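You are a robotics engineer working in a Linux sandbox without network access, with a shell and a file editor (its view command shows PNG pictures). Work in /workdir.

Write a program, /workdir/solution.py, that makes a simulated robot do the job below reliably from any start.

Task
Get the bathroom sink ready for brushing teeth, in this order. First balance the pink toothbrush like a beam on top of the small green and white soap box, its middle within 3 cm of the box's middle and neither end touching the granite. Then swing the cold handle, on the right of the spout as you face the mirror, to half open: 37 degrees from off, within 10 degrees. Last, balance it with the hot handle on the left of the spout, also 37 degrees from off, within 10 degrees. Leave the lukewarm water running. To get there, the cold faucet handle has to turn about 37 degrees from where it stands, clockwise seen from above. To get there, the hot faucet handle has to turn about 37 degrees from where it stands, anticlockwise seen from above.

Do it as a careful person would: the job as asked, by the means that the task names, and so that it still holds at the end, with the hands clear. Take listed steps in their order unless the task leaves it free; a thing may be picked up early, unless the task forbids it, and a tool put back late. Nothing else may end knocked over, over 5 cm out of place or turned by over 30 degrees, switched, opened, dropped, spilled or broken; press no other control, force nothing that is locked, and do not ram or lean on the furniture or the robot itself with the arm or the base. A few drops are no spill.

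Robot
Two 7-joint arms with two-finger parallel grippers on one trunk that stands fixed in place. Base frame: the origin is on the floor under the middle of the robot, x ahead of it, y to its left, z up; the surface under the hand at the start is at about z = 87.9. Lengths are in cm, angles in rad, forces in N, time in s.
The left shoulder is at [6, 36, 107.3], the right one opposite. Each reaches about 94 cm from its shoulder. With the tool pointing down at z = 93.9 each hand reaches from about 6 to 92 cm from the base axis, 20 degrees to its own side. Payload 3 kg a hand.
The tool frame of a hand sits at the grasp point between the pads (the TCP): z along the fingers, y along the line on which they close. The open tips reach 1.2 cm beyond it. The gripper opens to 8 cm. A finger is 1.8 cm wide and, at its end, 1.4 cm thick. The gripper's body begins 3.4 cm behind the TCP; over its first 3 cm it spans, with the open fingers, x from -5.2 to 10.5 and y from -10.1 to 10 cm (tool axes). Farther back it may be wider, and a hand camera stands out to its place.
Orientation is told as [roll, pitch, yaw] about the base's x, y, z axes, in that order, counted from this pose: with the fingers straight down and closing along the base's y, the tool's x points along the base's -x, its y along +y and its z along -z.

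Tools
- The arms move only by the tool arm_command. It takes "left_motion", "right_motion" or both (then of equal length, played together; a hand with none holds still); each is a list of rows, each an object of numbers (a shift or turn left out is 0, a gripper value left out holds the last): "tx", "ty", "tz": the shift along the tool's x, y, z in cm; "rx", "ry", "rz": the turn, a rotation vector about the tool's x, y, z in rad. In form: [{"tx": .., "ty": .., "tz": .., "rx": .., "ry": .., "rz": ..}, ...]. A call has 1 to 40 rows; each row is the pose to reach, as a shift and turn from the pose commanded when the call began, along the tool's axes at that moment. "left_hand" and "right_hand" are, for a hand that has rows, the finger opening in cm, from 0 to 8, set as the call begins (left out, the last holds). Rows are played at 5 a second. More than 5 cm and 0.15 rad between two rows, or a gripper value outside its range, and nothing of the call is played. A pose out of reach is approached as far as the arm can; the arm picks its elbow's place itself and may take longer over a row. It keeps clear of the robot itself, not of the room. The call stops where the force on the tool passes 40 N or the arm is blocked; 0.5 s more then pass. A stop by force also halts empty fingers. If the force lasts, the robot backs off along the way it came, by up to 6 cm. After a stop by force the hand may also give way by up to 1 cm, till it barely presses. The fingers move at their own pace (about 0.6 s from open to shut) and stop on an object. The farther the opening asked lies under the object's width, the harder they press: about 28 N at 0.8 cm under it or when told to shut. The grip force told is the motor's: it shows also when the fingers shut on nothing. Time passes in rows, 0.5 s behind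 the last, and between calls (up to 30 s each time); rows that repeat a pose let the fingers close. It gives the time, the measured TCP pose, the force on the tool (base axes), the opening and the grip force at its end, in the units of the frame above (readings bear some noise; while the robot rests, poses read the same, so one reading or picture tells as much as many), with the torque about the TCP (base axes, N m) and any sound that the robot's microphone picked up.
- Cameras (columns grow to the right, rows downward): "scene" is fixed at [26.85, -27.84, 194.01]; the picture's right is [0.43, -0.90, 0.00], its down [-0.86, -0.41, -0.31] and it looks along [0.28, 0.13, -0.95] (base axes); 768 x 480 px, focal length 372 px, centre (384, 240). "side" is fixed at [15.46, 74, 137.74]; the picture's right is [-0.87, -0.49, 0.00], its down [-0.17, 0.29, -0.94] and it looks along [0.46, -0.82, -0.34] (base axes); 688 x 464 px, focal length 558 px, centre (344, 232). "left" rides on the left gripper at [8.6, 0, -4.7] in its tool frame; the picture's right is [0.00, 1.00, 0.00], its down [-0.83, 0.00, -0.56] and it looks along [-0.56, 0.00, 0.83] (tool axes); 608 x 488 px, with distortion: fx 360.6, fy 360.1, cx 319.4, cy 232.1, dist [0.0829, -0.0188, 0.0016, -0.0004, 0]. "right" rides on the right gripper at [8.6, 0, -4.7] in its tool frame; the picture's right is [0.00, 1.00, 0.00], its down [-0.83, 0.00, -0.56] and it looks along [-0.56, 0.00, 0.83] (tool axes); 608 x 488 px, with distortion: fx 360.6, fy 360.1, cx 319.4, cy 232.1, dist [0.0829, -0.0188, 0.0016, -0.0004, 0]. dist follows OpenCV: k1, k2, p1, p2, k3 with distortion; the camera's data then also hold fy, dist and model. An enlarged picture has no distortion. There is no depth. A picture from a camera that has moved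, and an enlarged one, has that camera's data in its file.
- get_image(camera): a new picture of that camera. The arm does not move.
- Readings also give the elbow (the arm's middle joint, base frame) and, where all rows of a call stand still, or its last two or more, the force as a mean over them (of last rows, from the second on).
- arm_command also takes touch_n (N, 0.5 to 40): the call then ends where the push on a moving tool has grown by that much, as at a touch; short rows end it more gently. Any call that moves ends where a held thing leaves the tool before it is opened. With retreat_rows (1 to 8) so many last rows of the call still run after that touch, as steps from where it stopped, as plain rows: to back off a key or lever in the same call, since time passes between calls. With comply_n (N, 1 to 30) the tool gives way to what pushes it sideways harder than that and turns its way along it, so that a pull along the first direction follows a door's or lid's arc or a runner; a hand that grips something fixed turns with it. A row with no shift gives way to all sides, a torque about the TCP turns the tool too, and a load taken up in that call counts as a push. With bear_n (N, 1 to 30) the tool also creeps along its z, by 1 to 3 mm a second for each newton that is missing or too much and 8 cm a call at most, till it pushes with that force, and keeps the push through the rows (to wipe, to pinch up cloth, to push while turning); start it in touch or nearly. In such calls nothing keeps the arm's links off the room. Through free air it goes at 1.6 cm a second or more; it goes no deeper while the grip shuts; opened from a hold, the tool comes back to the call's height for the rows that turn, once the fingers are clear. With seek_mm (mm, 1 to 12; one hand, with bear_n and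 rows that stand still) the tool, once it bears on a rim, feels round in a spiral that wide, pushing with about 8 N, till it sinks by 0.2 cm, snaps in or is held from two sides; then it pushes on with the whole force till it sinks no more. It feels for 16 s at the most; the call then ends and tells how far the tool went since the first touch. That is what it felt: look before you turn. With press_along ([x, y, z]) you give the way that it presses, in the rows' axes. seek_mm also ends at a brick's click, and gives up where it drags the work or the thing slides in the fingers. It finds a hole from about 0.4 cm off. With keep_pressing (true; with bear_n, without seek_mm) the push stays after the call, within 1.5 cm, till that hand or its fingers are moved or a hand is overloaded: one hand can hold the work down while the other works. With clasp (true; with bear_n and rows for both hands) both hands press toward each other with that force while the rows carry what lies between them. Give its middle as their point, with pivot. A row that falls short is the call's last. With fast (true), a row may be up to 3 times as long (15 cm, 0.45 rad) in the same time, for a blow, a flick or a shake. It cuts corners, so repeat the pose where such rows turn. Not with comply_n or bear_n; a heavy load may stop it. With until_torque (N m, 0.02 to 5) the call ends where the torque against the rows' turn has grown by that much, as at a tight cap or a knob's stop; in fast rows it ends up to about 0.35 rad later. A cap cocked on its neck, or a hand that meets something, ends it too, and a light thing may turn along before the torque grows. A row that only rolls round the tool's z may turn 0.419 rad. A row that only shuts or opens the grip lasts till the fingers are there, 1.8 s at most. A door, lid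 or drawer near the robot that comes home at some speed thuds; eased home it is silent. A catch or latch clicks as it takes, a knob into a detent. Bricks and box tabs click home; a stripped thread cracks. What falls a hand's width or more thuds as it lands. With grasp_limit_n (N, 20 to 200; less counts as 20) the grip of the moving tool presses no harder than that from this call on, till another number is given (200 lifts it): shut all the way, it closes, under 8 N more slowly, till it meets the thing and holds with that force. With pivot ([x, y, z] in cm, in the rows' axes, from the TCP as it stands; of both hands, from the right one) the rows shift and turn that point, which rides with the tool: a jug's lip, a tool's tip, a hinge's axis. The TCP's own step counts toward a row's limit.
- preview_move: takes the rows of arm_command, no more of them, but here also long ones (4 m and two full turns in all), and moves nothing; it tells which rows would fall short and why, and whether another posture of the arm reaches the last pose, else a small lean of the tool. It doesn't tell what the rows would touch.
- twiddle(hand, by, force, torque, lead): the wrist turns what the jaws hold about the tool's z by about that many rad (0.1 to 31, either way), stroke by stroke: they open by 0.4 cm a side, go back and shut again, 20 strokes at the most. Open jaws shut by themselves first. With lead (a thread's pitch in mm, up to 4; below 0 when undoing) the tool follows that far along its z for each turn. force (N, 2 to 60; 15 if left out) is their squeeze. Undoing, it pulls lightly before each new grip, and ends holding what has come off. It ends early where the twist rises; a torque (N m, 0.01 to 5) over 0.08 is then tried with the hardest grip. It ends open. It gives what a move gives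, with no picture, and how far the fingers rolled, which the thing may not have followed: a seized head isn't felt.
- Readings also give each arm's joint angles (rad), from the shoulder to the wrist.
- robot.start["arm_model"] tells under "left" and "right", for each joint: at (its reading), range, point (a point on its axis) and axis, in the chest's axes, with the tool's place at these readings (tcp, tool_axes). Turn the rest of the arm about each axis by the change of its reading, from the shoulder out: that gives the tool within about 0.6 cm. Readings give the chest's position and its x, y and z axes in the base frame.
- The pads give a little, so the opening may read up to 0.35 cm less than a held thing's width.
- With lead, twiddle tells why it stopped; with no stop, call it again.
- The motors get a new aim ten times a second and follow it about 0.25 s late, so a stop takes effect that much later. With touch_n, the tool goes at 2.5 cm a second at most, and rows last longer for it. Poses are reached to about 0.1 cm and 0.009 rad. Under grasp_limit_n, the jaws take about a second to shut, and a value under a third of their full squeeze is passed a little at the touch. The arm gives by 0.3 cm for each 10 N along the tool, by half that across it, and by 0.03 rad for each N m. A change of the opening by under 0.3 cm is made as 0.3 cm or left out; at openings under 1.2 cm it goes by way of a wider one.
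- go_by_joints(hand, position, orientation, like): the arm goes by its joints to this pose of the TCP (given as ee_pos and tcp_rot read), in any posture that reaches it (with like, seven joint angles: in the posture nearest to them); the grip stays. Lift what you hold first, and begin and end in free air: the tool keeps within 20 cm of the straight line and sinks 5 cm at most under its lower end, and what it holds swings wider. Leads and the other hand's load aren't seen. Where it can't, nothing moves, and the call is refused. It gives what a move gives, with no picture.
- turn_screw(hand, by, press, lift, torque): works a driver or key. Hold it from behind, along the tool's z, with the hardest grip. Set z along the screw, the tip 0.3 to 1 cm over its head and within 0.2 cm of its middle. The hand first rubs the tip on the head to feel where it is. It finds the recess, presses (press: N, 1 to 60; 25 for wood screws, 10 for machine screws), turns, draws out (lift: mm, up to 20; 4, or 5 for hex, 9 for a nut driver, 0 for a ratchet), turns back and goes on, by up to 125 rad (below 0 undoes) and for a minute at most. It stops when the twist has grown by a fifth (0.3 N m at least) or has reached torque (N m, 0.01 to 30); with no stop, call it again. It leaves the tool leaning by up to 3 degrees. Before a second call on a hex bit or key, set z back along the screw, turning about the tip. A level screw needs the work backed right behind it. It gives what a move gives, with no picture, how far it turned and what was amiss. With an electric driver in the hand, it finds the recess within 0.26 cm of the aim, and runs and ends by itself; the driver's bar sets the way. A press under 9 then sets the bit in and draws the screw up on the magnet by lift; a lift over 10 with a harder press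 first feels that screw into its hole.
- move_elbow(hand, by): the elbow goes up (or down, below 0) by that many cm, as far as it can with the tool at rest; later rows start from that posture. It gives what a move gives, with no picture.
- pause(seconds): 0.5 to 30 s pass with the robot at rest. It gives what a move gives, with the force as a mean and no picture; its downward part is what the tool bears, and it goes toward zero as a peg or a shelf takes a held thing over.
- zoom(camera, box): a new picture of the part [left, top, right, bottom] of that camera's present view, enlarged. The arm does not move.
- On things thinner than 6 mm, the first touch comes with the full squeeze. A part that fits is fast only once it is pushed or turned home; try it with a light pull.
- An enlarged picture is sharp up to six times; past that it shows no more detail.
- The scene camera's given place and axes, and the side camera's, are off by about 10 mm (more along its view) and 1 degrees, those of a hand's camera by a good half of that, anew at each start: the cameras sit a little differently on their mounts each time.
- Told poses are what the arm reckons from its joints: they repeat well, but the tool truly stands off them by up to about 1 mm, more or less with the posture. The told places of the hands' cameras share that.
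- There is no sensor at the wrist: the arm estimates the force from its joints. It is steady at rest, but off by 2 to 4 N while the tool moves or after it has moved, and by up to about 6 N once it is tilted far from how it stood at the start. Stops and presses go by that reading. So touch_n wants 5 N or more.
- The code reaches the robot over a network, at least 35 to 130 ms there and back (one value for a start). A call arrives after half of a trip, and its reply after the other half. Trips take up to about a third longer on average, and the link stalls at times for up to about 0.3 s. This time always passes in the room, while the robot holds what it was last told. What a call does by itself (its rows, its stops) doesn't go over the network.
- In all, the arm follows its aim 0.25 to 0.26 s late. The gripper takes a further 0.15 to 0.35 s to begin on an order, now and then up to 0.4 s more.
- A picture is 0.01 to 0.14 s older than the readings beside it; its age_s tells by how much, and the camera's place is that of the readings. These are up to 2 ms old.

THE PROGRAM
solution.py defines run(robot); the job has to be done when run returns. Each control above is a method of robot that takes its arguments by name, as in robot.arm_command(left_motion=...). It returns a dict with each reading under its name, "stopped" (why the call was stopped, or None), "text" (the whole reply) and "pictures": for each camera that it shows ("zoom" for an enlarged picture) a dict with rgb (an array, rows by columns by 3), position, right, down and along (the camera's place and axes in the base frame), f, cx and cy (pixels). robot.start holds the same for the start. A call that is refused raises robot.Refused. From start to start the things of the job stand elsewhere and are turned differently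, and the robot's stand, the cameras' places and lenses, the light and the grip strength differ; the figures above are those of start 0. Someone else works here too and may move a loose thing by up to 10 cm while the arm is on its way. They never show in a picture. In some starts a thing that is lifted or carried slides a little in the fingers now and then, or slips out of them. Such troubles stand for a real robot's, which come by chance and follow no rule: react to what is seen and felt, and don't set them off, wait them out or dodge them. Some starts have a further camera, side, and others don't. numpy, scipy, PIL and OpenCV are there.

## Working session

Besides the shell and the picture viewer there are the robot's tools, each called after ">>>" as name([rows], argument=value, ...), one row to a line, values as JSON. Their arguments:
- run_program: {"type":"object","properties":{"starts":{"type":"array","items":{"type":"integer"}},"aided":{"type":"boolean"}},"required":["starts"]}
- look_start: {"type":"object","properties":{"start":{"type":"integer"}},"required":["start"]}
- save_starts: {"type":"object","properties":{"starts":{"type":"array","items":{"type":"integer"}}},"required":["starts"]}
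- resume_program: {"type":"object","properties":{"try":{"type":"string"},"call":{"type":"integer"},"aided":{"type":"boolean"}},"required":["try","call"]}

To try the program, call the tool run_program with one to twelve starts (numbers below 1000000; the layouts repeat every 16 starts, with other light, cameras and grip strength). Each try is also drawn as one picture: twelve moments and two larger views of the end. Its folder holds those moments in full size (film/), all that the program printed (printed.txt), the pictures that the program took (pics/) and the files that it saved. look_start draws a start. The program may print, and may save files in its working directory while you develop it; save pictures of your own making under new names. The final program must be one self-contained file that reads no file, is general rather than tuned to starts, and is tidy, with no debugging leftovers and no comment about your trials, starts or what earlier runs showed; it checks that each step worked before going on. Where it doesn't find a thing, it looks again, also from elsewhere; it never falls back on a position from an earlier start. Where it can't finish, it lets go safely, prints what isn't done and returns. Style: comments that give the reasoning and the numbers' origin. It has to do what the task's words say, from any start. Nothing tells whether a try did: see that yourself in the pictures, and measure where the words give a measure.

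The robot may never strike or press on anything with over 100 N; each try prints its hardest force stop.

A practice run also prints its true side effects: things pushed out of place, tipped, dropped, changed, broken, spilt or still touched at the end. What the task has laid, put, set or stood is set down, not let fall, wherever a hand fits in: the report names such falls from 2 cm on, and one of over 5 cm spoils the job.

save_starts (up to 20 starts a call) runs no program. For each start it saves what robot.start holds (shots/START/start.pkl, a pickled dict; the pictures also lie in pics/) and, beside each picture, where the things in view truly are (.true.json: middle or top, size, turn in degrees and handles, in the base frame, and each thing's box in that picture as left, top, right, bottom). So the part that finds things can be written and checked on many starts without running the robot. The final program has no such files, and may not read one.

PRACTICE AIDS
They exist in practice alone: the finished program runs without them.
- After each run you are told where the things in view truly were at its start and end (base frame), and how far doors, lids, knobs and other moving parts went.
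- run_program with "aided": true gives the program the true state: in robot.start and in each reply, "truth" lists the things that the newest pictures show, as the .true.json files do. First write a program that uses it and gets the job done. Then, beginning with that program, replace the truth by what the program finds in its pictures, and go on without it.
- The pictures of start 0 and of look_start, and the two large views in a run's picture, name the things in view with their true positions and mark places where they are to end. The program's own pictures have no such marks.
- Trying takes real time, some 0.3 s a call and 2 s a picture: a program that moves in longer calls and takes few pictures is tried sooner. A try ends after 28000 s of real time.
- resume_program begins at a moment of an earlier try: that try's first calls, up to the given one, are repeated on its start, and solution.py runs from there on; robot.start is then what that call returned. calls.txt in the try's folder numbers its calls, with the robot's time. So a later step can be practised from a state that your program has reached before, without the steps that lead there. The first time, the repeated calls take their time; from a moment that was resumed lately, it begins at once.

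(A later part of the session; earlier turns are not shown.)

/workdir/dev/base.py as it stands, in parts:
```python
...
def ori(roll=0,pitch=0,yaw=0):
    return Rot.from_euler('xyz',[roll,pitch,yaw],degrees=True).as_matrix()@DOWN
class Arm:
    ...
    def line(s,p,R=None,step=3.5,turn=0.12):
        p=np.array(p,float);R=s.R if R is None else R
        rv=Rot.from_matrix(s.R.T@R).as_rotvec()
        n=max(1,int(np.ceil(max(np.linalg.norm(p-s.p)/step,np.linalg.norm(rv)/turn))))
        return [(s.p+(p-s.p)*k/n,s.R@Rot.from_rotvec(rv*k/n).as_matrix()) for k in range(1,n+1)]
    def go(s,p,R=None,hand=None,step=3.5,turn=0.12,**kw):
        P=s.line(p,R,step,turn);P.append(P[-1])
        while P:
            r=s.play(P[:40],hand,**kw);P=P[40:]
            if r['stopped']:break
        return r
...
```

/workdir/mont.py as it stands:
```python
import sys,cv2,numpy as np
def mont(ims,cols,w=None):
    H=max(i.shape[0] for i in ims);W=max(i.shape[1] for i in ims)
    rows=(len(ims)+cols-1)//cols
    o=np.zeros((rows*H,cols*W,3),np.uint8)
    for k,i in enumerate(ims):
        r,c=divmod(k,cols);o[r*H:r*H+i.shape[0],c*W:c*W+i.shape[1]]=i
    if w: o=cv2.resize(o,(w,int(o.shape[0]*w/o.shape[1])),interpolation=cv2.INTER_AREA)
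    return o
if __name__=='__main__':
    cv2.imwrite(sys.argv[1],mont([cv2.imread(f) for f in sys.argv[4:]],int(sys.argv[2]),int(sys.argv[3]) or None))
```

>>> run_program(starts=[0], aided=true)

```text
start 0: the program crashed; ended at 1 s after 2 calls; force stops 0; side effects: none; picture: runs/003_start0/film.png
truly, at the start (base frame, cm): pink toothbrush middle [45.1, -45.8, 88.6], turned 180.0 degrees; bar soap box middle [76.4, -39.8, 89.5], turned -61.0 degrees; cold faucet handle middle [77.7, 16.2, 94.4], turned to 0.0 degrees (shut 0.0, open 75.0); hot faucet handle middle [77.7, 28.9, 94.4], turned to 0.0 degrees (shut 0.0, open 75.0); orange washcloth middle [43.5, -17.3, 89.0], its own corners [[52.5, -7.1, 88.2], [50.9, -6.8, 88.7], [50.9, -6.5, 89.3], [52.6, -8.7, 89.7]], 27% lying open; bathroom spray trigger middle [64.4, 51.7, 108.7], turned to -0.0 degrees (shut 0.0, open 22.0); mini hair clip middle [60.0, -14.4, 88.4], turned -170.0 degrees; mini hair clip jaw middle [60.0, -14.0, 88.4], turned to -0.0 degrees (shut 0.0, open 55.0); tall plastic cup middle [71.5, -12.6, 96.3], turned -125.0 degrees; mini hair clip jaw middle [56.5, -9.3, 88.4], turned to -0.0 degrees (shut 0.0, open 55.0); mini hair clip middle [56.9, -9.4, 88.4], turned -110.0 degrees; blue soap pump middle [74.7, 7.1, 107.2], slid to -0.0 (shut 0.0, open 1.3); lilac soap pump middle [78.4, -2.1, 104.4], slid to -0.0 (shut 0.0, open 1.3); sink drain lift rod middle [80.9, 22.6, 95.1], slid to -0.0 (shut 0.0, open 2.4); bathroom spray middle [66.3, 55.0, 100.9], turned -30.0 degrees; blue soap bottle middle [75.2, 6.5, 96.1], turned -145.0 degrees
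truly, at the end (base frame, cm): pink toothbrush middle [45.1, -45.8, 88.6], turned 180.0 degrees; bar soap box middle [76.4, -39.8, 89.5], turned -61.0 degrees; cold faucet handle middle [77.7, 16.2, 94.4], turned to 0.0 degrees (shut 0.0, open 75.0); hot faucet handle middle [77.7, 28.9, 94.4], turned to 0.0 degrees (shut 0.0, open 75.0); blue soap pump middle [74.7, 7.1, 107.2], slid to -0.0 (shut 0.0, open 1.3); orange washcloth middle [43.5, -17.3, 89.0], its own corners [[52.5, -7.1, 88.2], [50.9, -6.8, 88.7], [50.9, -6.5, 89.3], [52.6, -8.7, 89.7]], 27% lying open; mini hair clip middle [60.0, -14.4, 88.4], turned -170.0 degrees; mini hair clip jaw middle [60.0, -14.0, 88.4], turned to -0.0 degrees (shut 0.0, open 55.0); tall plastic cup middle [71.5, -12.6, 96.3], turned -125.0 degrees; mini hair clip jaw middle [56.5, -9.3, 88.4], turned to -0.0 degrees (shut 0.0, open 55.0); mini hair clip middle [56.9, -9.4, 88.4], turned -110.0 degrees; bathroom spray trigger middle [64.4, 51.7, 108.7], turned to -0.0 degrees (shut 0.0, open 22.0); sink drain lift rod middle [80.9, 22.6, 95.1], slid to -0.0 (shut 0.0, open 2.4); blue soap bottle middle [75.2, 6.5, 96.1], turned -145.0 degrees; lilac soap pump middle [78.4, -2.1, 104.4], slid to -0.0 (shut 0.0, open 1.3); bathroom spray middle [66.3, 55.0, 100.9], turned -30.0 degrees
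truly, parts that move: cold faucet handle turns from 0 (shut) to 75 (open) degrees: 0 at the start, 0 to 0 on the way, 0 at the end; hot faucet handle turns from 0 (shut) to 75 (open) degrees: 0 at the start, 0 to 0 on the way, 0 at the end; bathroom spray trigger turns from 0 (shut) to 22 (open) degrees: -0 at the start, -0 to -0 on the way, -0 at the end; mini hair clip jaw turns from 0 (shut) to 55 (open) degrees: -0 at the start, -0 to -0 on the way, -0 at the end; mini hair clip jaw turns from 0 (shut) to 55 (open) degrees: -0 at the start, -0 to -0 on the way, -0 at the end; blue soap pump slides from 0 (shut) to 13 (open) mm: -0 at the start, -0 to -0 on the way, -0 at the end; lilac soap pump slides from 0 (shut) to 13 (open) mm: -0 at the start, -0 to -0 on the way, -0 at the end; sink drain lift rod slides from 0 (shut) to 24 (open) mm: -0 at the start, -0 to -0 on the way, -0 at the end
<class 'list'> [{'name': 'pink toothbrush', 'centre': [45.1, -45.8, 88.6], 'size': [18.2, 1.3, 1.5], 'yaw': 180.0, 'tilt': 0, 'foot_top_z': [87.9, 89.4]}, {'name': 'bar soap box', 'centre': [76.4, -39.8, 89.5], 'size': [9.0, 6.0, 3.2], 'yaw': -61.0, 'tilt': 0, 'foot_top_z': [87.9, 91.1]}, {'name': 'cold faucet han
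time: 1.2
left_ee_pos: [57.95, 22.63, 119.93]
left_tcp_rot: [0.0, 0.002, -0.002]
left_ft_force: [-0.2, 1.0, -2.8]
left_moment: [0.0, -0.07, -0.05]
left_finger_gap: 8.0
left_finger_force: 0.1
left_joint angles: [0.124, -0.084, 0.122, 1.836, 0.01, 1.389, 0.243]
left_elbow: [11.31, 34.29, 139.51]
right_ee_pos: [50.06, -21.3, 116.38]
right_tcp_rot: [0.0, 0.0, -0.001]
right_ft_force: [0.0, 1.4, 0.6]
right_moment: [-0.19, 0.04, -0.06]
right_finger_gap: 8.0
right_finger_force: 0.2
right_joint angles: [0.154, -0.307, 0.15, 2.157, 0.047, 1.286, 0.284]
right_elbow: [4.09, -35.0, 139.88]
left joints allow a turn about the tool's z of: [3.84, -1.745]
chest position: [0.01, -0.01, 107.3]
chest axes: [[1.0, -0.0001, -0.0001], [0.0001, 1.0, 0.0001], [0.0001, -0.0001, 1.0]] []
f0 ['stopped', 'text', 'taken', 'truth', 'pictures']
Traceback (most recent call last):
  File "solution.py", line 51, in run
    snap(L,'f0',[170,170,470,410])
    ~~~~^^^^^^^^^^^^^^^^^^^^^^^^^^
  File "solution.py", line 46, in snap
    log.append(dict(tag=tag,pic=r['pictures'][a.side],p=a.mp,R=a.mR,q=r[a.side+'_joint angles'],gap=a.gap))
                                                                      ~^^^^^^^^^^^^^^^^^^^^^^^^
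KeyError: 'left_joint angles'
```

>>> run_program(starts=[0], aided=true)

```text
start 0: the program ran to its end; ended at 36 s after 38 calls; force stops 0; side effects: none; picture: runs/004_start0/film.png
truly, at the start (base frame, cm): pink toothbrush middle [45.1, -45.8, 88.6], turned 180.0 degrees; bar soap box middle [76.4, -39.8, 89.5], turned -61.0 degrees; cold faucet handle middle [77.7, 16.2, 94.4], turned to 0.0 degrees (shut 0.0, open 75.0); hot faucet handle middle [77.7, 28.9, 94.4], turned to 0.0 degrees (shut 0.0, open 75.0); orange washcloth middle [43.5, -17.3, 89.0], its own corners [[52.5, -7.1, 88.2], [50.9, -6.8, 88.7], [50.9, -6.5, 89.3], [52.6, -8.7, 89.7]], 27% lying open; bathroom spray trigger middle [64.4, 51.7, 108.7], turned to -0.0 degrees (shut 0.0, open 22.0); mini hair clip middle [60.0, -14.4, 88.4], turned -170.0 degrees; mini hair clip jaw middle [60.0, -14.0, 88.4], turned to -0.0 degrees (shut 0.0, open 55.0); tall plastic cup middle [71.5, -12.6, 96.3], turned -125.0 degrees; mini hair clip jaw middle [56.5, -9.3, 88.4], turned to -0.0 degrees (shut 0.0, open 55.0); mini hair clip middle [56.9, -9.4, 88.4], turned -110.0 degrees; blue soap pump middle [74.7, 7.1, 107.2], slid to -0.0 (shut 0.0, open 1.3); lilac soap pump middle [78.4, -2.1, 104.4], slid to -0.0 (shut 0.0, open 1.3); sink drain lift rod middle [80.9, 22.6, 95.1], slid to -0.0 (shut 0.0, open 2.4); bathroom spray middle [66.3, 55.0, 100.9], turned -30.0 degrees; blue soap bottle middle [75.2, 6.5, 96.1], turned -145.0 degrees
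truly, at the end (base frame, cm): pink toothbrush middle [45.1, -45.8, 88.6], turned 180.0 degrees; bar soap box middle [76.4, -39.8, 89.5], turned -61.0 degrees; cold faucet handle middle [77.7, 16.2, 94.4], turned to 0.0 degrees (shut 0.0, open 75.0); hot faucet handle middle [77.7, 28.9, 94.4], turned to 0.0 degrees (shut 0.0, open 75.0); paper towel roll middle [63.4, -61.4, 102.3], turned 180.0 degrees; bathroom spray trigger middle [64.4, 51.7, 108.7], turned to -0.0 degrees (shut 0.0, open 22.0); paper towel stand middle [63.4, -61.4, 104.0], turned -145.0 degrees; bathroom outlet test button middle [40.6, -84.3, 114.6], slid to -0.0 (shut 0.0, open 0.3); bathroom outlet reset button middle [38.9, -84.3, 114.6], slid to -0.0 (shut 0.0, open 0.3); blue soap pump middle [74.7, 7.1, 107.2], slid to -0.0 (shut 0.0, open 1.3); bathroom spray middle [66.3, 55.0, 100.9], turned -30.0 degrees; glass spray trigger middle [76.2, 56.4, 111.5], turned to -0.0 degrees (shut 0.0, open 22.0); wipes tub middle [55.8, 62.7, 98.4], turned -80.0 degrees; sink drain lift rod middle [80.9, 22.6, 95.1], slid to -0.0 (shut 0.0, open 2.4); blue soap bottle middle [75.2, 6.5, 96.1], turned -145.0 degrees; scrub sponge middle [76.4, -75.2, 89.4]
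truly, parts that move: cold faucet handle turns from 0 (shut) to 75 (open) degrees: 0 at the start, 0 to 0 on the way, 0 at the end; hot faucet handle turns from 0 (shut) to 75 (open) degrees: 0 at the start, 0 to 0 on the way, 0 at the end; bathroom spray trigger turns from 0 (shut) to 22 (open) degrees: -0 at the start, -0 to -0 on the way, -0 at the end; mini hair clip jaw turns from 0 (shut) to 55 (open) degrees: -0 at the start, -0 to -0 on the way, -0 at the end; mini hair clip jaw turns from 0 (shut) to 55 (open) degrees: -0 at the start, -0 to -0 on the way, -0 at the end; blue soap pump slides from 0 (shut) to 13 (open) mm: -0 at the start, -0 to -0 on the way, -0 at the end; lilac soap pump slides from 0 (shut) to 13 (open) mm: -0 at the start, -0 to -0 on the way, -0 at the end; sink drain lift rod slides from 0 (shut) to 24 (open) mm: -0 at the start, -0 to -0 on the way, -0 at the end
```

```bash
cd /workdir; ls runs/004_start0 runs/004_start0/pics; cat runs/004_start0/printed.txt | head; python3 - <<'E'
import pickle,cv2
from mont import mont
L=pickle.load(open('runs/004_start0/log.pkl','rb'))
for l in L: print(l['tag'],l['pic']['rgb'].shape,l['pic']['f'],l['pic']['cx'],l['pic']['cy'],l['pic']['position'],l.get('q'))
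D={l['tag']:l['pic']['rgb'][...,::-1] for l in L}
cv2.imwrite('v/a.png',mont([D[k] for k in 'f0 f1 f2 f3 f4 f5 f6 f7 f8'.split()],3))
cv2.imwrite('v/b.png',mont([D[k] for k in 'b0 b1 b2 b3 b4 b5'.split()],3))
cv2.imwrite('v/c.png',mont([D[k] for k in 'f0z f1z f6z b1z'.split()],2))
E
```

```text
runs/004_start0:
calls.txt
film
film.png
log.pkl
pics
printed.txt
solution.py

runs/004_start0/pics:
000_left.json
000_left.png
000_right.json
000_right.png
000_scene.json
000_scene.png
000_side.json
000_side.png
002_left.json
002_left.png
003_zoom.json
003_zoom.png
005_left.json
005_left.png
006_zoom.json
006_zoom.png
008_left.json
008_left.png
011_left.json
011_left.png
013_left.json
013_left.png
015_left.json
015_left.png
018_left.json
018_left.png
019_zoom.json
019_zoom.png
021_left.json
021_left.png
024_left.json
024_left.png
027_right.json
027_right.png
030_right.json
030_right.png
031_zoom.json
031_zoom.png
033_right.json
033_right.png
035_right.json
035_right.png
039_right.json
039_right.png
041_right.json
041_right.png
042_side.json
042_side.png
043_scene.json
043_scene.png
f0 (488, 608, 3) 360.6 319.4 232.1 [ 49.4   22.59 124.66] [0.124, -0.084, 0.122, 1.836, 0.01, 1.389, 0.243]
f0z (486, 608, 3) 741.3 302.5 127.6 [ 49.39  22.6  124.67] None
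f1 (488, 608, 3) 360.6 319.4 232.1 [ 59.47  22.6  118.69] [0.115, 0.236, 0.11, 1.583, -0.026, 1.325, 0.227]
f1z (486, 608, 3) 555.7 302.9 261.5 [ 59.45  22.59 118.71] None
f2 (488, 608, 3) 360.6 319.4 232.1 [ 64.4   22.63 118.69] [0.119, 0.414, 0.103, 1.325, -0.042, 1.405, 0.218]
f3 (488, 608, 3) 360.6 319.4 232.1 [ 61.42  13.97 120.67] [0.222, 0.394, 0.143, 1.306, -0.056, 1.445, 0.36]
f4 (488, 608, 3) 360.6 319.4 232.1 [ 61.38  31.98 118.68] [0.019, 0.26, 0.047, 1.55, -0.012, 1.333, 0.068]
f5 (488, 608, 3) 360.6 319.4 232.1 [ 45.18  22.58 109.76] [0.077, -0.349, 0.201, 2.541, -0.169, 0.443, 0.415]
f6 (488, 608, 3) 360.6 319.4 232.1 [ 46.63  19.97 100.23] [-0.888, -0.326, 1.056, 2.59, -1.004, -0.119, 1.307]
f6z (486, 608, 3) 555.8 302.9 232.0 [ 46.62  19.94 100.23] None
f7 (488, 608, 3) 360.6 319.4 232.1 [ 52.35  39.27 115.16] [0.391, -0.143, -0.367, 2.136, 0.056, 0.997, -0.611]
f8 (488, 608, 3) 360.6 319.4 232.1 [ 51.99   7.26 119.14] [0.496, 0.028, -0.035, 1.833, -0.159, 1.19, 1.042]
b0 (488, 608, 3) 360.6 319.4 232.1 [ 33.38 -44.92 116.73] [-0.038, -0.597, -0.176, 2.508, -0.105, 1.223, -0.148]
b1 (488, 608, 3) 360.6 319.4 232.1 [ 27.44 -44.94 107.73] [-0.091, -0.731, -0.202, 2.831, -0.157, 1.035, -0.161]
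b1z (486, 608, 3) 523.9 303.0 246.5 [ 27.44 -44.94 107.73] None
b2 (488, 608, 3) 360.6 319.4 232.1 [ 44.96 -31.41 104.74] [-0.307, -0.384, 0.208, 2.663, 0.103, 0.859, 1.391]
b3 (488, 608, 3) 360.6 319.4 232.1 [ 44.96 -27.4  100.75] [-0.265, -0.309, 0.279, 2.712, 0.126, 0.731, 1.478]
b4 (488, 608, 3) 360.6 319.4 232.1 [ 56.36 -40.02 114.66] [-0.017, 0.11, -0.054, 1.857, 0.009, 1.173, -0.075]
b5 (488, 608, 3) 360.6 319.4 232.1 [ 46.31 -55.01 126.72] [-0.159, -0.12, -0.199, 1.822, -0.021, 1.433, -0.356]
side (464, 688, 3) 558.2 344.0 232.0 [ 15.46  74.   137.74] None
scene (480, 768, 3) 371.8 384.0 240.0 [ 26.85 -27.84 194.01] None
```

View /workdir/v/a.png

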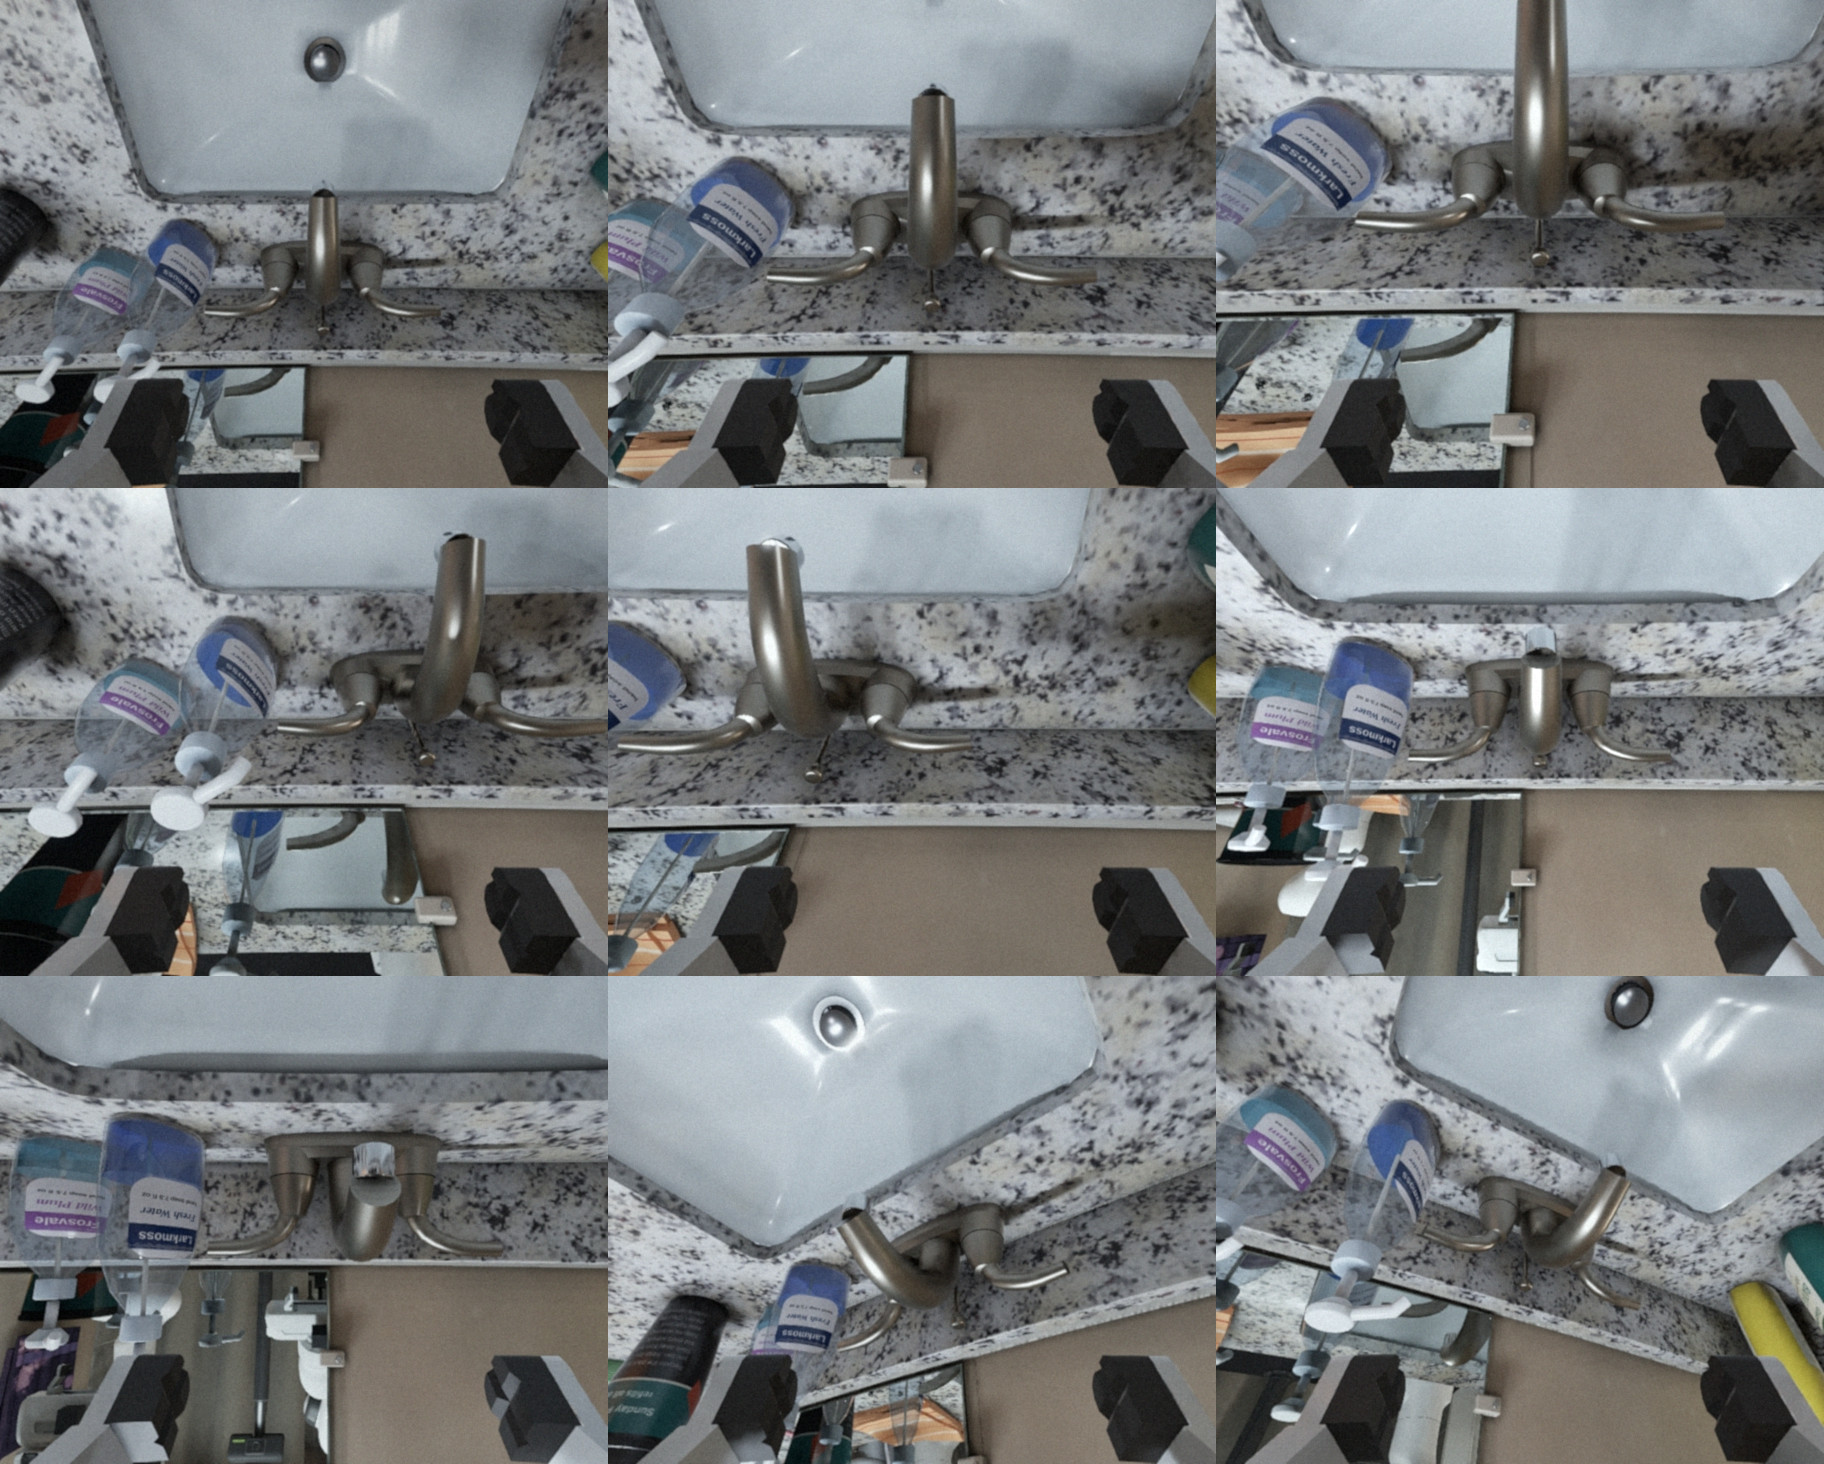

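View /workdir/v/b.png

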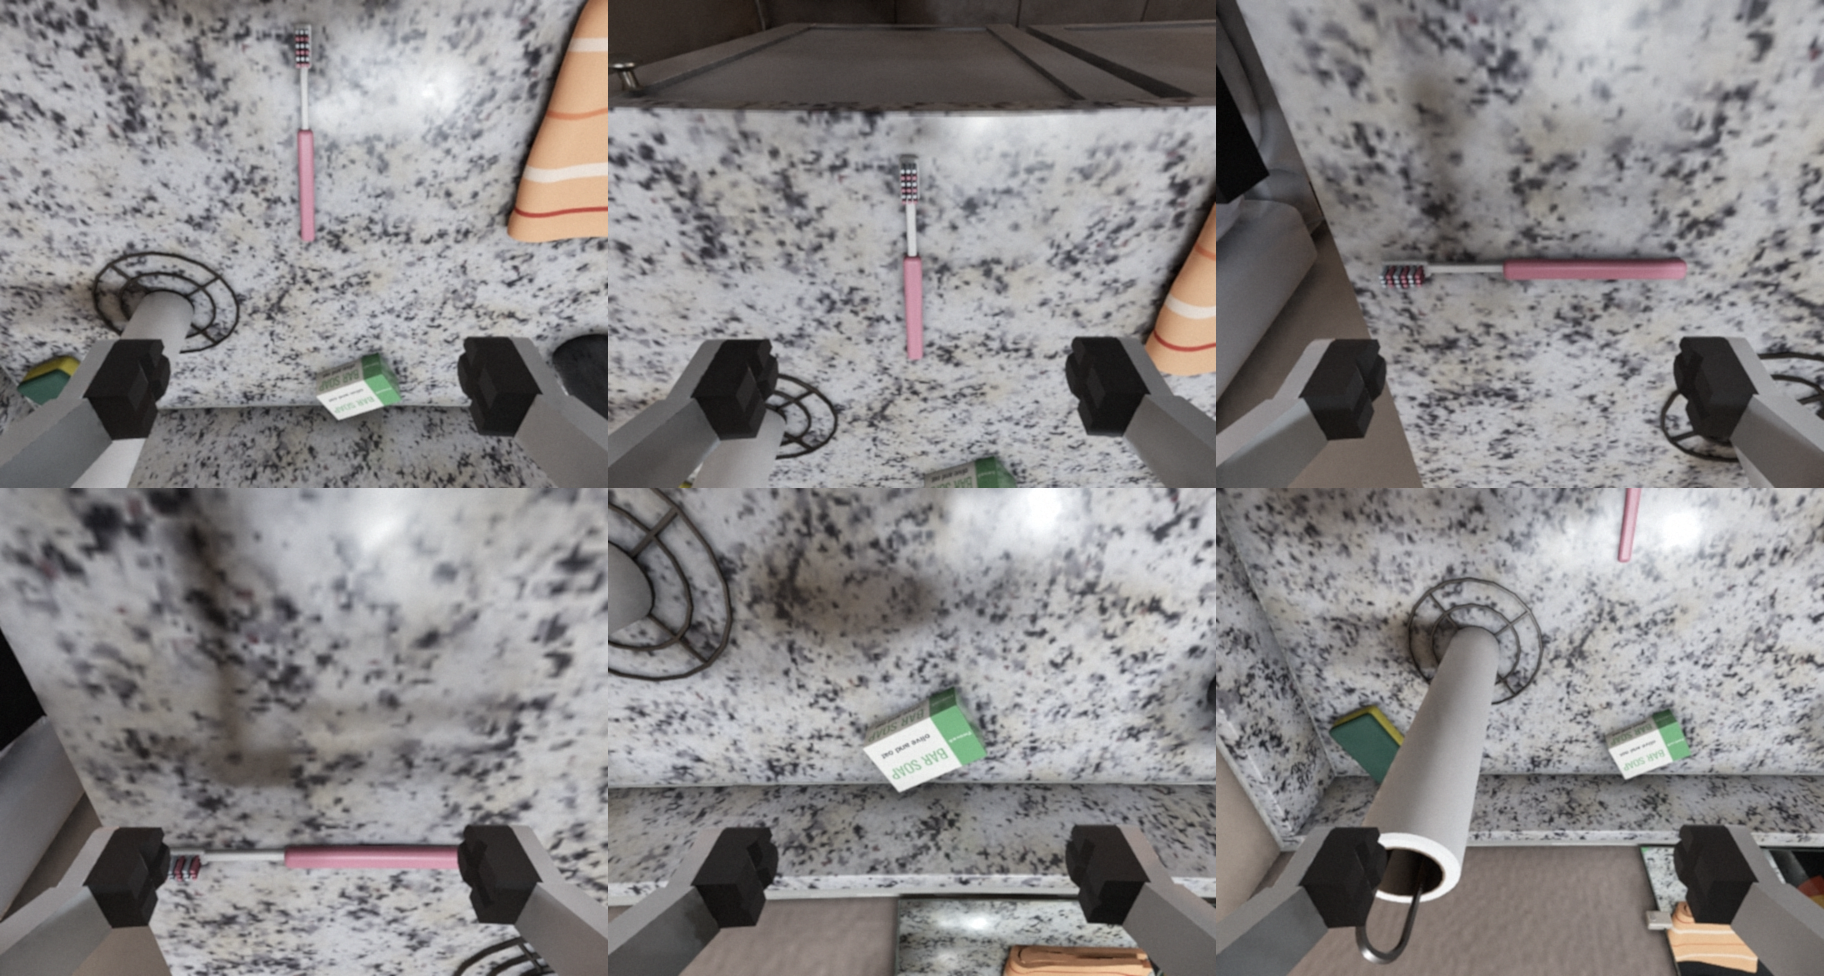

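View /workdir/v/c.png

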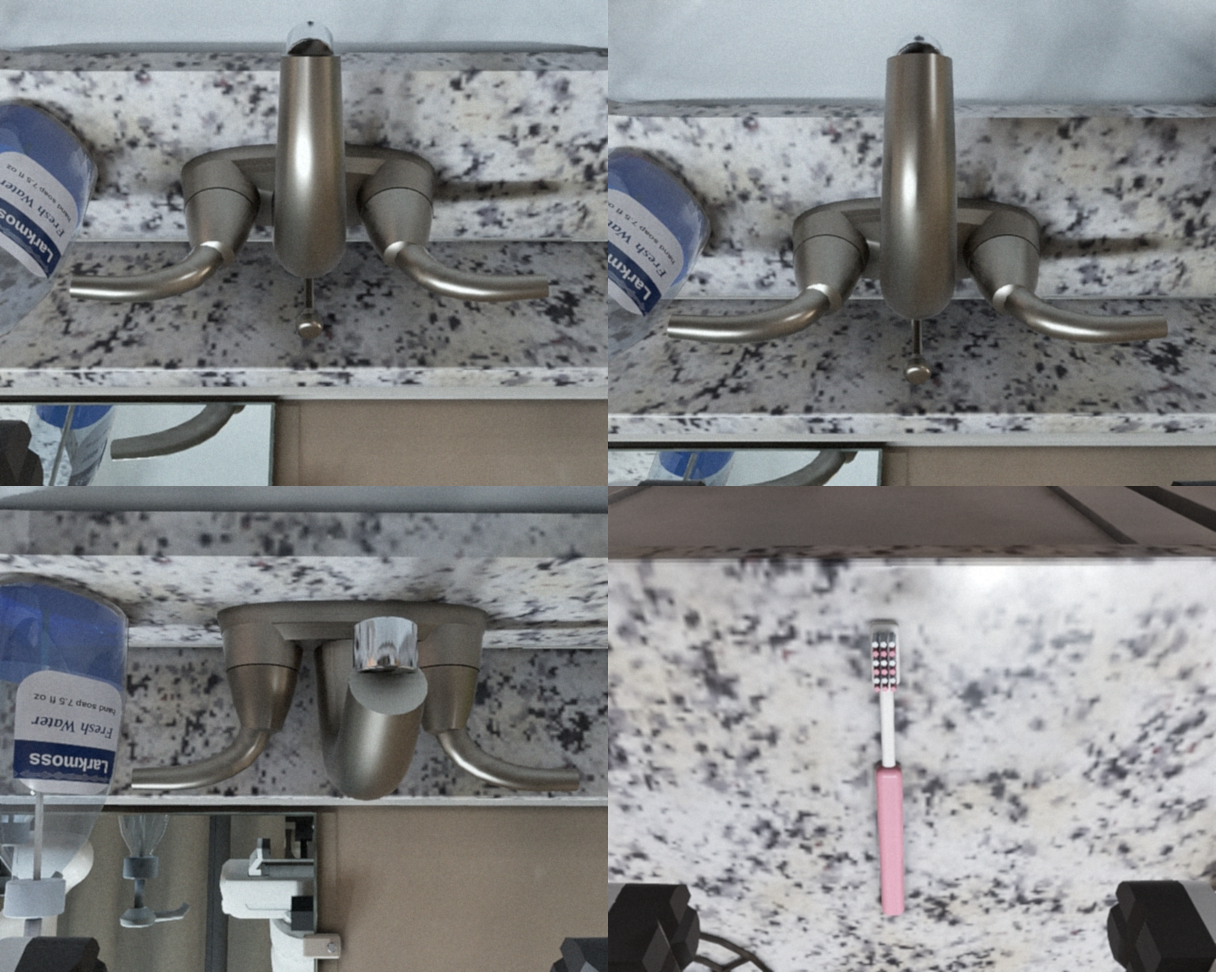

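```bash
cd /workdir; cat > geo.py <<'E'
import pickle,cv2,numpy as np
from scipy.spatial.transform import Rotation as Rot
from scipy.optimize import least_squares
class View:
    def __init__(s,pic,corr=None):
        s.pic=pic;s.rgb=pic['rgb'];s.p0=np.array(pic['position'],float)
        A=np.array([pic['right'],pic['down'],pic['along']],float).T
        u,_,vt=np.linalg.svd(A);s.A0=u@vt
        s.K=np.array([[pic['f'],0,pic['cx']],[0,pic.get('fy',pic['f']),pic['cy']],[0,0,1.]])
        s.d=np.array(pic.get('dist',np.zeros(5)),float);s.fix(np.zeros(6) if corr is None else corr)
    def fix(s,c):
        s.p=s.p0+s.A0@c[:3];s.A=s.A0@Rot.from_rotvec(c[3:6]).as_matrix()
    def norm(s,uv):
        n=cv2.undistortPoints(np.array(uv,float).reshape(-1,1,2),s.K,s.d).reshape(-1,2)
        return np.c_[n,np.ones(len(n))]
    def rays(s,uv): return s.norm(uv)@s.A.T
    def proj(s,X):
        X=np.array(X,float);sh=X.shape[:-1]
        c=(X.reshape(-1,3)-s.p)@s.A;x=c[:,0]/c[:,2];y=c[:,1]/c[:,2];r=x*x+y*y
        k1,k2,p1,p2,k3=s.d;g=1+k1*r+k2*r*r+k3*r**3
        u=x*g+2*p1*x*y+p2*(r+2*x*x);v=y*g+p1*(r+2*y*y)+2*p2*x*y
        return np.c_[s.K[0,0]*u+s.K[0,2],s.K[1,1]*v+s.K[1,2]].reshape(*sh,2)
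    def plane(s,uv,z,ax=2):
        d=s.rays(uv);return s.p+d*((z-s.p[ax])/d[:,ax])[:,None]
def tri(vs,uvs):
    A=np.zeros((3,3));b=np.zeros(3)
    for v,uv in zip(vs,uvs):
        d=v.rays([uv])[0];d/=np.linalg.norm(d);M=np.eye(3)-np.outer(d,d);A+=M;b+=M@v.p
    X=np.linalg.solve(A,b)
    return X.round(2),[round(float(np.linalg.norm(v.proj(X)-uv)),1) for v,uv in zip(vs,uvs)]
def matches(V):
    sift=cv2.SIFT_create(contrastThreshold=0.02);F=[sift.detectAndCompute(cv2.cvtColor(v.rgb,cv2.COLOR_RGB2GRAY),None) for v in V];M=[]
    for i in range(len(V)):
        for j in range(i+1,len(V)):
            m=[a for a,b in cv2.BFMatcher().knnMatch(F[i][1],F[j][1],2) if a.distance<.7*b.distance]
            if len(m)<10:continue
            a=np.array([F[i][0][x.queryIdx].pt for x in m]);b=np.array([F[j][0][x.trainIdx].pt for x in m])
            k=np.linalg.norm(a-b,axis=1)>3
            M.append((i,j,V[i].norm(a[k]),V[j].norm(b[k])))
    return M
def epi(V,M,c):
    for v in V:v.fix(c)
    o=[]
    for i,j,a,b in M:
        a=a@V[i].A.T;b=b@V[j].A.T;t=V[j].p-V[i].p
        n=np.cross(t,a);n2=np.cross(t,b)
        o.append(360*np.sum(n*b,1)/np.sqrt((n*n).sum(1)+(n2*n2).sum(1)))
    return np.concatenate(o)
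def cloud(V,M):
    P=[]
    for i,j,a,b in M:
        a=a@V[i].A.T;b=b@V[j].A.T;t=V[j].p-V[i].p
        if np.linalg.norm(t)<5:continue
        n=np.cross(a,b);nn=(n*n).sum(1)
        s=(np.cross(t,b)*n).sum(1)/nn;u=(np.cross(t,a)*n).sum(1)/nn
        X=V[i].p+a*s[:,None];Y=V[j].p+b*u[:,None]
        k=(np.linalg.norm(X-Y,axis=1)<.1)&(s>0);P.append((X+Y)[k]/2)
    return np.concatenate(P)
def calib(V):
    M=matches(V)
    r=least_squares(lambda c:np.r_[epi(V,M,c),c[:3]/.6,c[3:]/.01],np.zeros(6),loss='cauchy',f_scale=.5,x_scale=[1,1,1,.02,.02,.02])
    e=epi(V,M,r.x);print('corr',r.x.round(4),len(e),np.median(abs(e)))
    return r.x,M
E
python3 - <<'E'
from geo import *
L=pickle.load(open('runs/004_start0/log.pkl','rb'));D={l['tag']:l for l in L}
out={}
for side,tags in (('l','f0 f1 f2 f3 f4 f5 f6 f7 f8'),('r','b0 b1 b2 b3 b4 b5')):
    V=[View(D[k]['pic']) for k in tags.split()]
    c,M=calib(V);P=cloud(V,M);out[side]=c
    k=abs(P[:,2]-87.9)<.7;print('z',np.percentile(P[k,2],[10,50,90]),k.sum())
    k=(P[:,2]>89)&(P[:,2]<97)&(abs(P[:,0]-83)<2);print('x splash',np.percentile(P[k,0],[10,50,90]),k.sum())
    k=(P[:,2]>97.5)&(P[:,2]<99.5)&(abs(P[:,0]-84)<2);print('top',P[k].round(1)[:12])
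    for k in tags.split()[:3]:
        l=D[k];v=View(l['pic'],c);print(l['R'].T@(v.p0-l['p']),l['R'].T@(v.p-l['p']))
pickle.dump(out,open('dev/c0.pkl','wb'))
E
```

```text
corr [-0.4748 -0.4117  0.0245 -0.0023  0.0009 -0.0015] 7509 0.16265407007655983
z [87.75203533 87.92076312 88.05573654] 2705
x splash [82.79577415 82.95832056 83.09141802] 1751
top [[83.3  4.7 98.2]
 [83.3  4.7 98.2]
 [82.9  4.8 98.1]
 [83.5  5.4 98.4]
 [83.   6.5 97.9]
 [83.5  6.5 97.9]
 [82.9  7.5 98. ]
 [82.8  8.5 98.5]
 [82.7  9.4 98. ]
 [83.4  9.7 98.4]
 [82.9 10.1 98.4]
 [82.8 10.9 98. ]]
[ 8.55934579 -0.05709991 -4.71289075] [ 8.88517567 -0.53232063 -4.46070375]
[ 8.55988288 -0.06711989 -4.72      ] [ 8.88611646 -0.54241634 -4.4684785 ]
[ 8.57928571 -0.06713989 -4.69285083] [ 8.90526238 -0.54237342 -4.44087774]
corr [ 1.57500e-01 -7.67670e+00  1.16769e+01  8.00000e-04  4.10000e-03
  3.60000e-03] 3565 0.1475416330787278Traceback (most recent call last):
  File "<stdin>", line 7, in <module>
    return _quantile_unchecked(
        a, q, axis, out, overwrite_input, method, keepdims, weights)
    return _ureduce(a,
                    func=_quantile_ureduce_func,
    ...<5 lines>...
                    overwrite_input=overwrite_input,
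                    method=method)
    r = func(a, **kwargs)
    result = _quantile(arr,
                       quantiles=q,
    ...<2 lines>...
                       out=out,
                       weights=wgt)
    slices_having_nans = np.isnan(arr[-1, ...])
                                  ~~~^^^^^^^^^
IndexError: index -1 is out of bounds for axis 0 with size 0
```

```bash
cd /workdir; python3 - <<'E'
from geo import *
from mont import mont
L=pickle.load(open('runs/004_start0/log.pkl','rb'));D={l['tag']:l for l in L}
c=np.array([-0.4748,-0.4117,0.0245,-0.0023,0.0009,-0.0015])
V={k:View(D[k]['pic'],c) for k in D if k[0]=='f'}
def T(n,**k): print(n,*tri([V[a] for a in k],list(k.values())))
T('hot tip',f1=(489,277),f2=(510,220),f4=(362,256),f6=(503,273),f7=(458,293))
T('cold tip',f1=(159,275),f2=(140,219),f3=(277,239),f4=(10,257),f5=(192,270))
T('pump',f3=(178,323),f8=(115,341))
T('nozzle',f3=(246,274),f8=(192,328),f5=(150,370))
T('lilac',f3=(55,335),f8=(77,437))
T('clip',f1=(300,470),f2=(296,429),f3=(436,421))
T('mirror corner',f1=(302,355),f2=(297,314),f3=(405,318),f4=(187,338))
T('rod',f1=(325,302),f2=(324,260),f3=(427,272),f4=(205,288))
T('drain',f0=(324,60),f7=(231,49),f8=(414,26))
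T('spout end',f1=(325,97),f3=(462,52),f4=(164,57),f6=(375,205))
T('collar hot',f1=(384,253),f2=(392,203),f4=(267,232),f7=(374,293))
print('spout top',V['f6'].plane([(370,286)],76,0),V['f6'].plane([(370,286)],74,0))
print('sink',V['f0'].plane([(150,203),(490,203),(78,0),(563,0),(135,185)],87.9))
# orthographic views
def ortho(v,ax,val,a,b,s=25):
    A,B=np.meshgrid(np.arange(*a,1/s),np.arange(*b,1/s))
    X=np.stack([np.full_like(A,val),A,B],-1) if ax==0 else np.stack([B,A,np.full_like(A,val)],-1)
    uv=v.proj(X).astype(np.float32);im=cv2.remap(v.rgb[...,::-1],uv[...,0],uv[...,1],cv2.INTER_CUBIC)[::-1,::-1].copy()
    for y in range(int(a[0])+1,int(a[1]),2):
        u=int((a[1]-y)*s);cv2.line(im,(u,0),(u,12),(0,255,255));cv2.putText(im,str(y),(u-8,25),0,.4,(0,255,255))
    for z in range(int(b[0])+1,int(b[1])):
        u=int((b[1]-z)*s);cv2.line(im,(0,u),(im.shape[1],u),(0,160,160) if z%2 else (0,90,90));cv2.putText(im,str(z),(0,u),0,.4,(0,255,255))
    return im
cv2.imwrite('v/a.png',mont([ortho(V['f6z'],0,77.6,(2,38),(86,104)),ortho(V['f2'],2,97.4,(2,38),(68,86)),ortho(V['f3'],2,97.4,(2,38),(68,86)),ortho(V['f8'],2,97.4,(2,38),(68,86))],2))
E
```

```text
hot tip [77.25 34.75 97.65] [1.4, 2.6, 2.1, 2.9, 2.0]
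cold tip [77.11 10.26 97.85] [0.7, 0.8, 0.7, 1.3, 0.3]
pump [ 75.35   6.39 107.67] [1.0, 0.9]
nozzle [ 72.98  10.   106.85] [2.8, 2.3, 1.7]
lilac [ 68.57   6.79 114.25] [9.4, 7.2]
clip [ 84.33  20.93 107.75] [1.1, 1.6, 0.4]
mirror corner [84.83 20.71 98.93] [1.4, 3.7, 2.1, 2.7]
rod [80.98 22.53 97.1 ] [2.9, 1.9, 1.0, 0.9]
drain [57.64 22.8  71.24] [0.7, 1.0, 0.5]
spout end [64.87 22.46 94.93] [1.8, 0.7, 1.6, 0.2]
collar hot [77.33 27.47 94.81] [0.3, 2.7, 2.3, 0.6]
spout top [[76.         23.69109168 98.71419783]] [[74.         23.40577013 98.7895254 ]]
sink [[69.95215192  2.78403778 87.9       ]
 [69.91070777 41.6368084  87.9       ]
 [50.84930068  2.30014603 87.9       ]
 [50.80113912 42.13624211 87.9       ]
 [67.67777373  1.78135151 87.9       ]]
```

View /workdir/v/a.png

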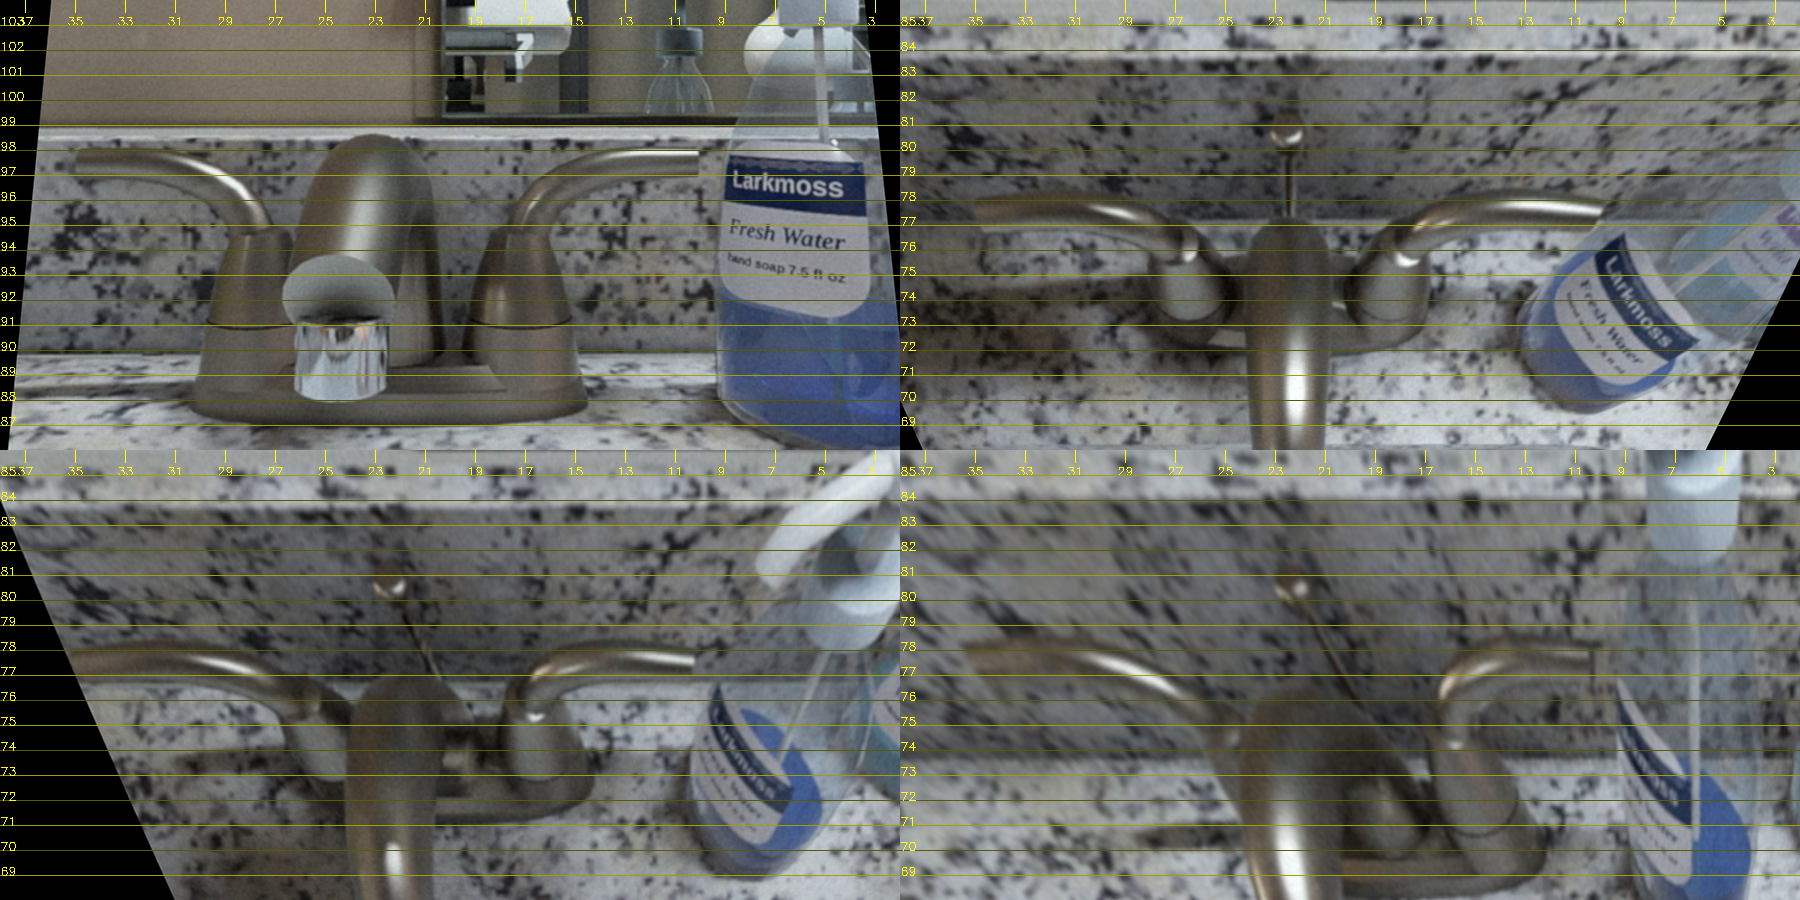

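```bash
cd /workdir; cat > dev/ex2.py <<'E'
def run(robot):
    L=Arm(robot,'left');R=Arm(robot,'right');log=[]
    cam=robot.start['pictures']['side']
    def snap(a,tag):
        c=np.array([cam['right'],cam['down'],cam['along']])@(a.p-a.R[:,2]*10-cam['position'])
        u,v=c[:2]/c[2]*cam['f']+[cam['cx'],cam['cy']]
        z=robot.zoom(camera='side',box=[int(max(0,u-190)),int(max(0,v-130)),int(u+190),int(v+130)])
        log.append(dict(tag=tag,pic=z['pictures']['zoom'],p=a.mp,R=a.mR,q=a.last[a.side+'_joint angles']))
    L.go([55,14,106],ori(0,0,33),hand=0);snap(L,'a')
    L.go([55,14,106],ori(0,0,-57),hand=4);snap(L,'b')
    L.go([55,14,106],ori(-20,0,33),hand=0);snap(L,'c')
    L.go([55,14,106],ori(0,0,110),hand=0);snap(L,'d')
    L.go([55,14,106],ori(0,0,0),hand=0)
    r=robot.get_image(camera='left');log.append(dict(tag='shut',pic=r['pictures']['left'],p=L.mp,R=L.mR))
    pickle.dump(log,open('log.pkl','wb'))
E
cat dev/base.py dev/ex2.py > solution.py
```

```text
(no output)
```

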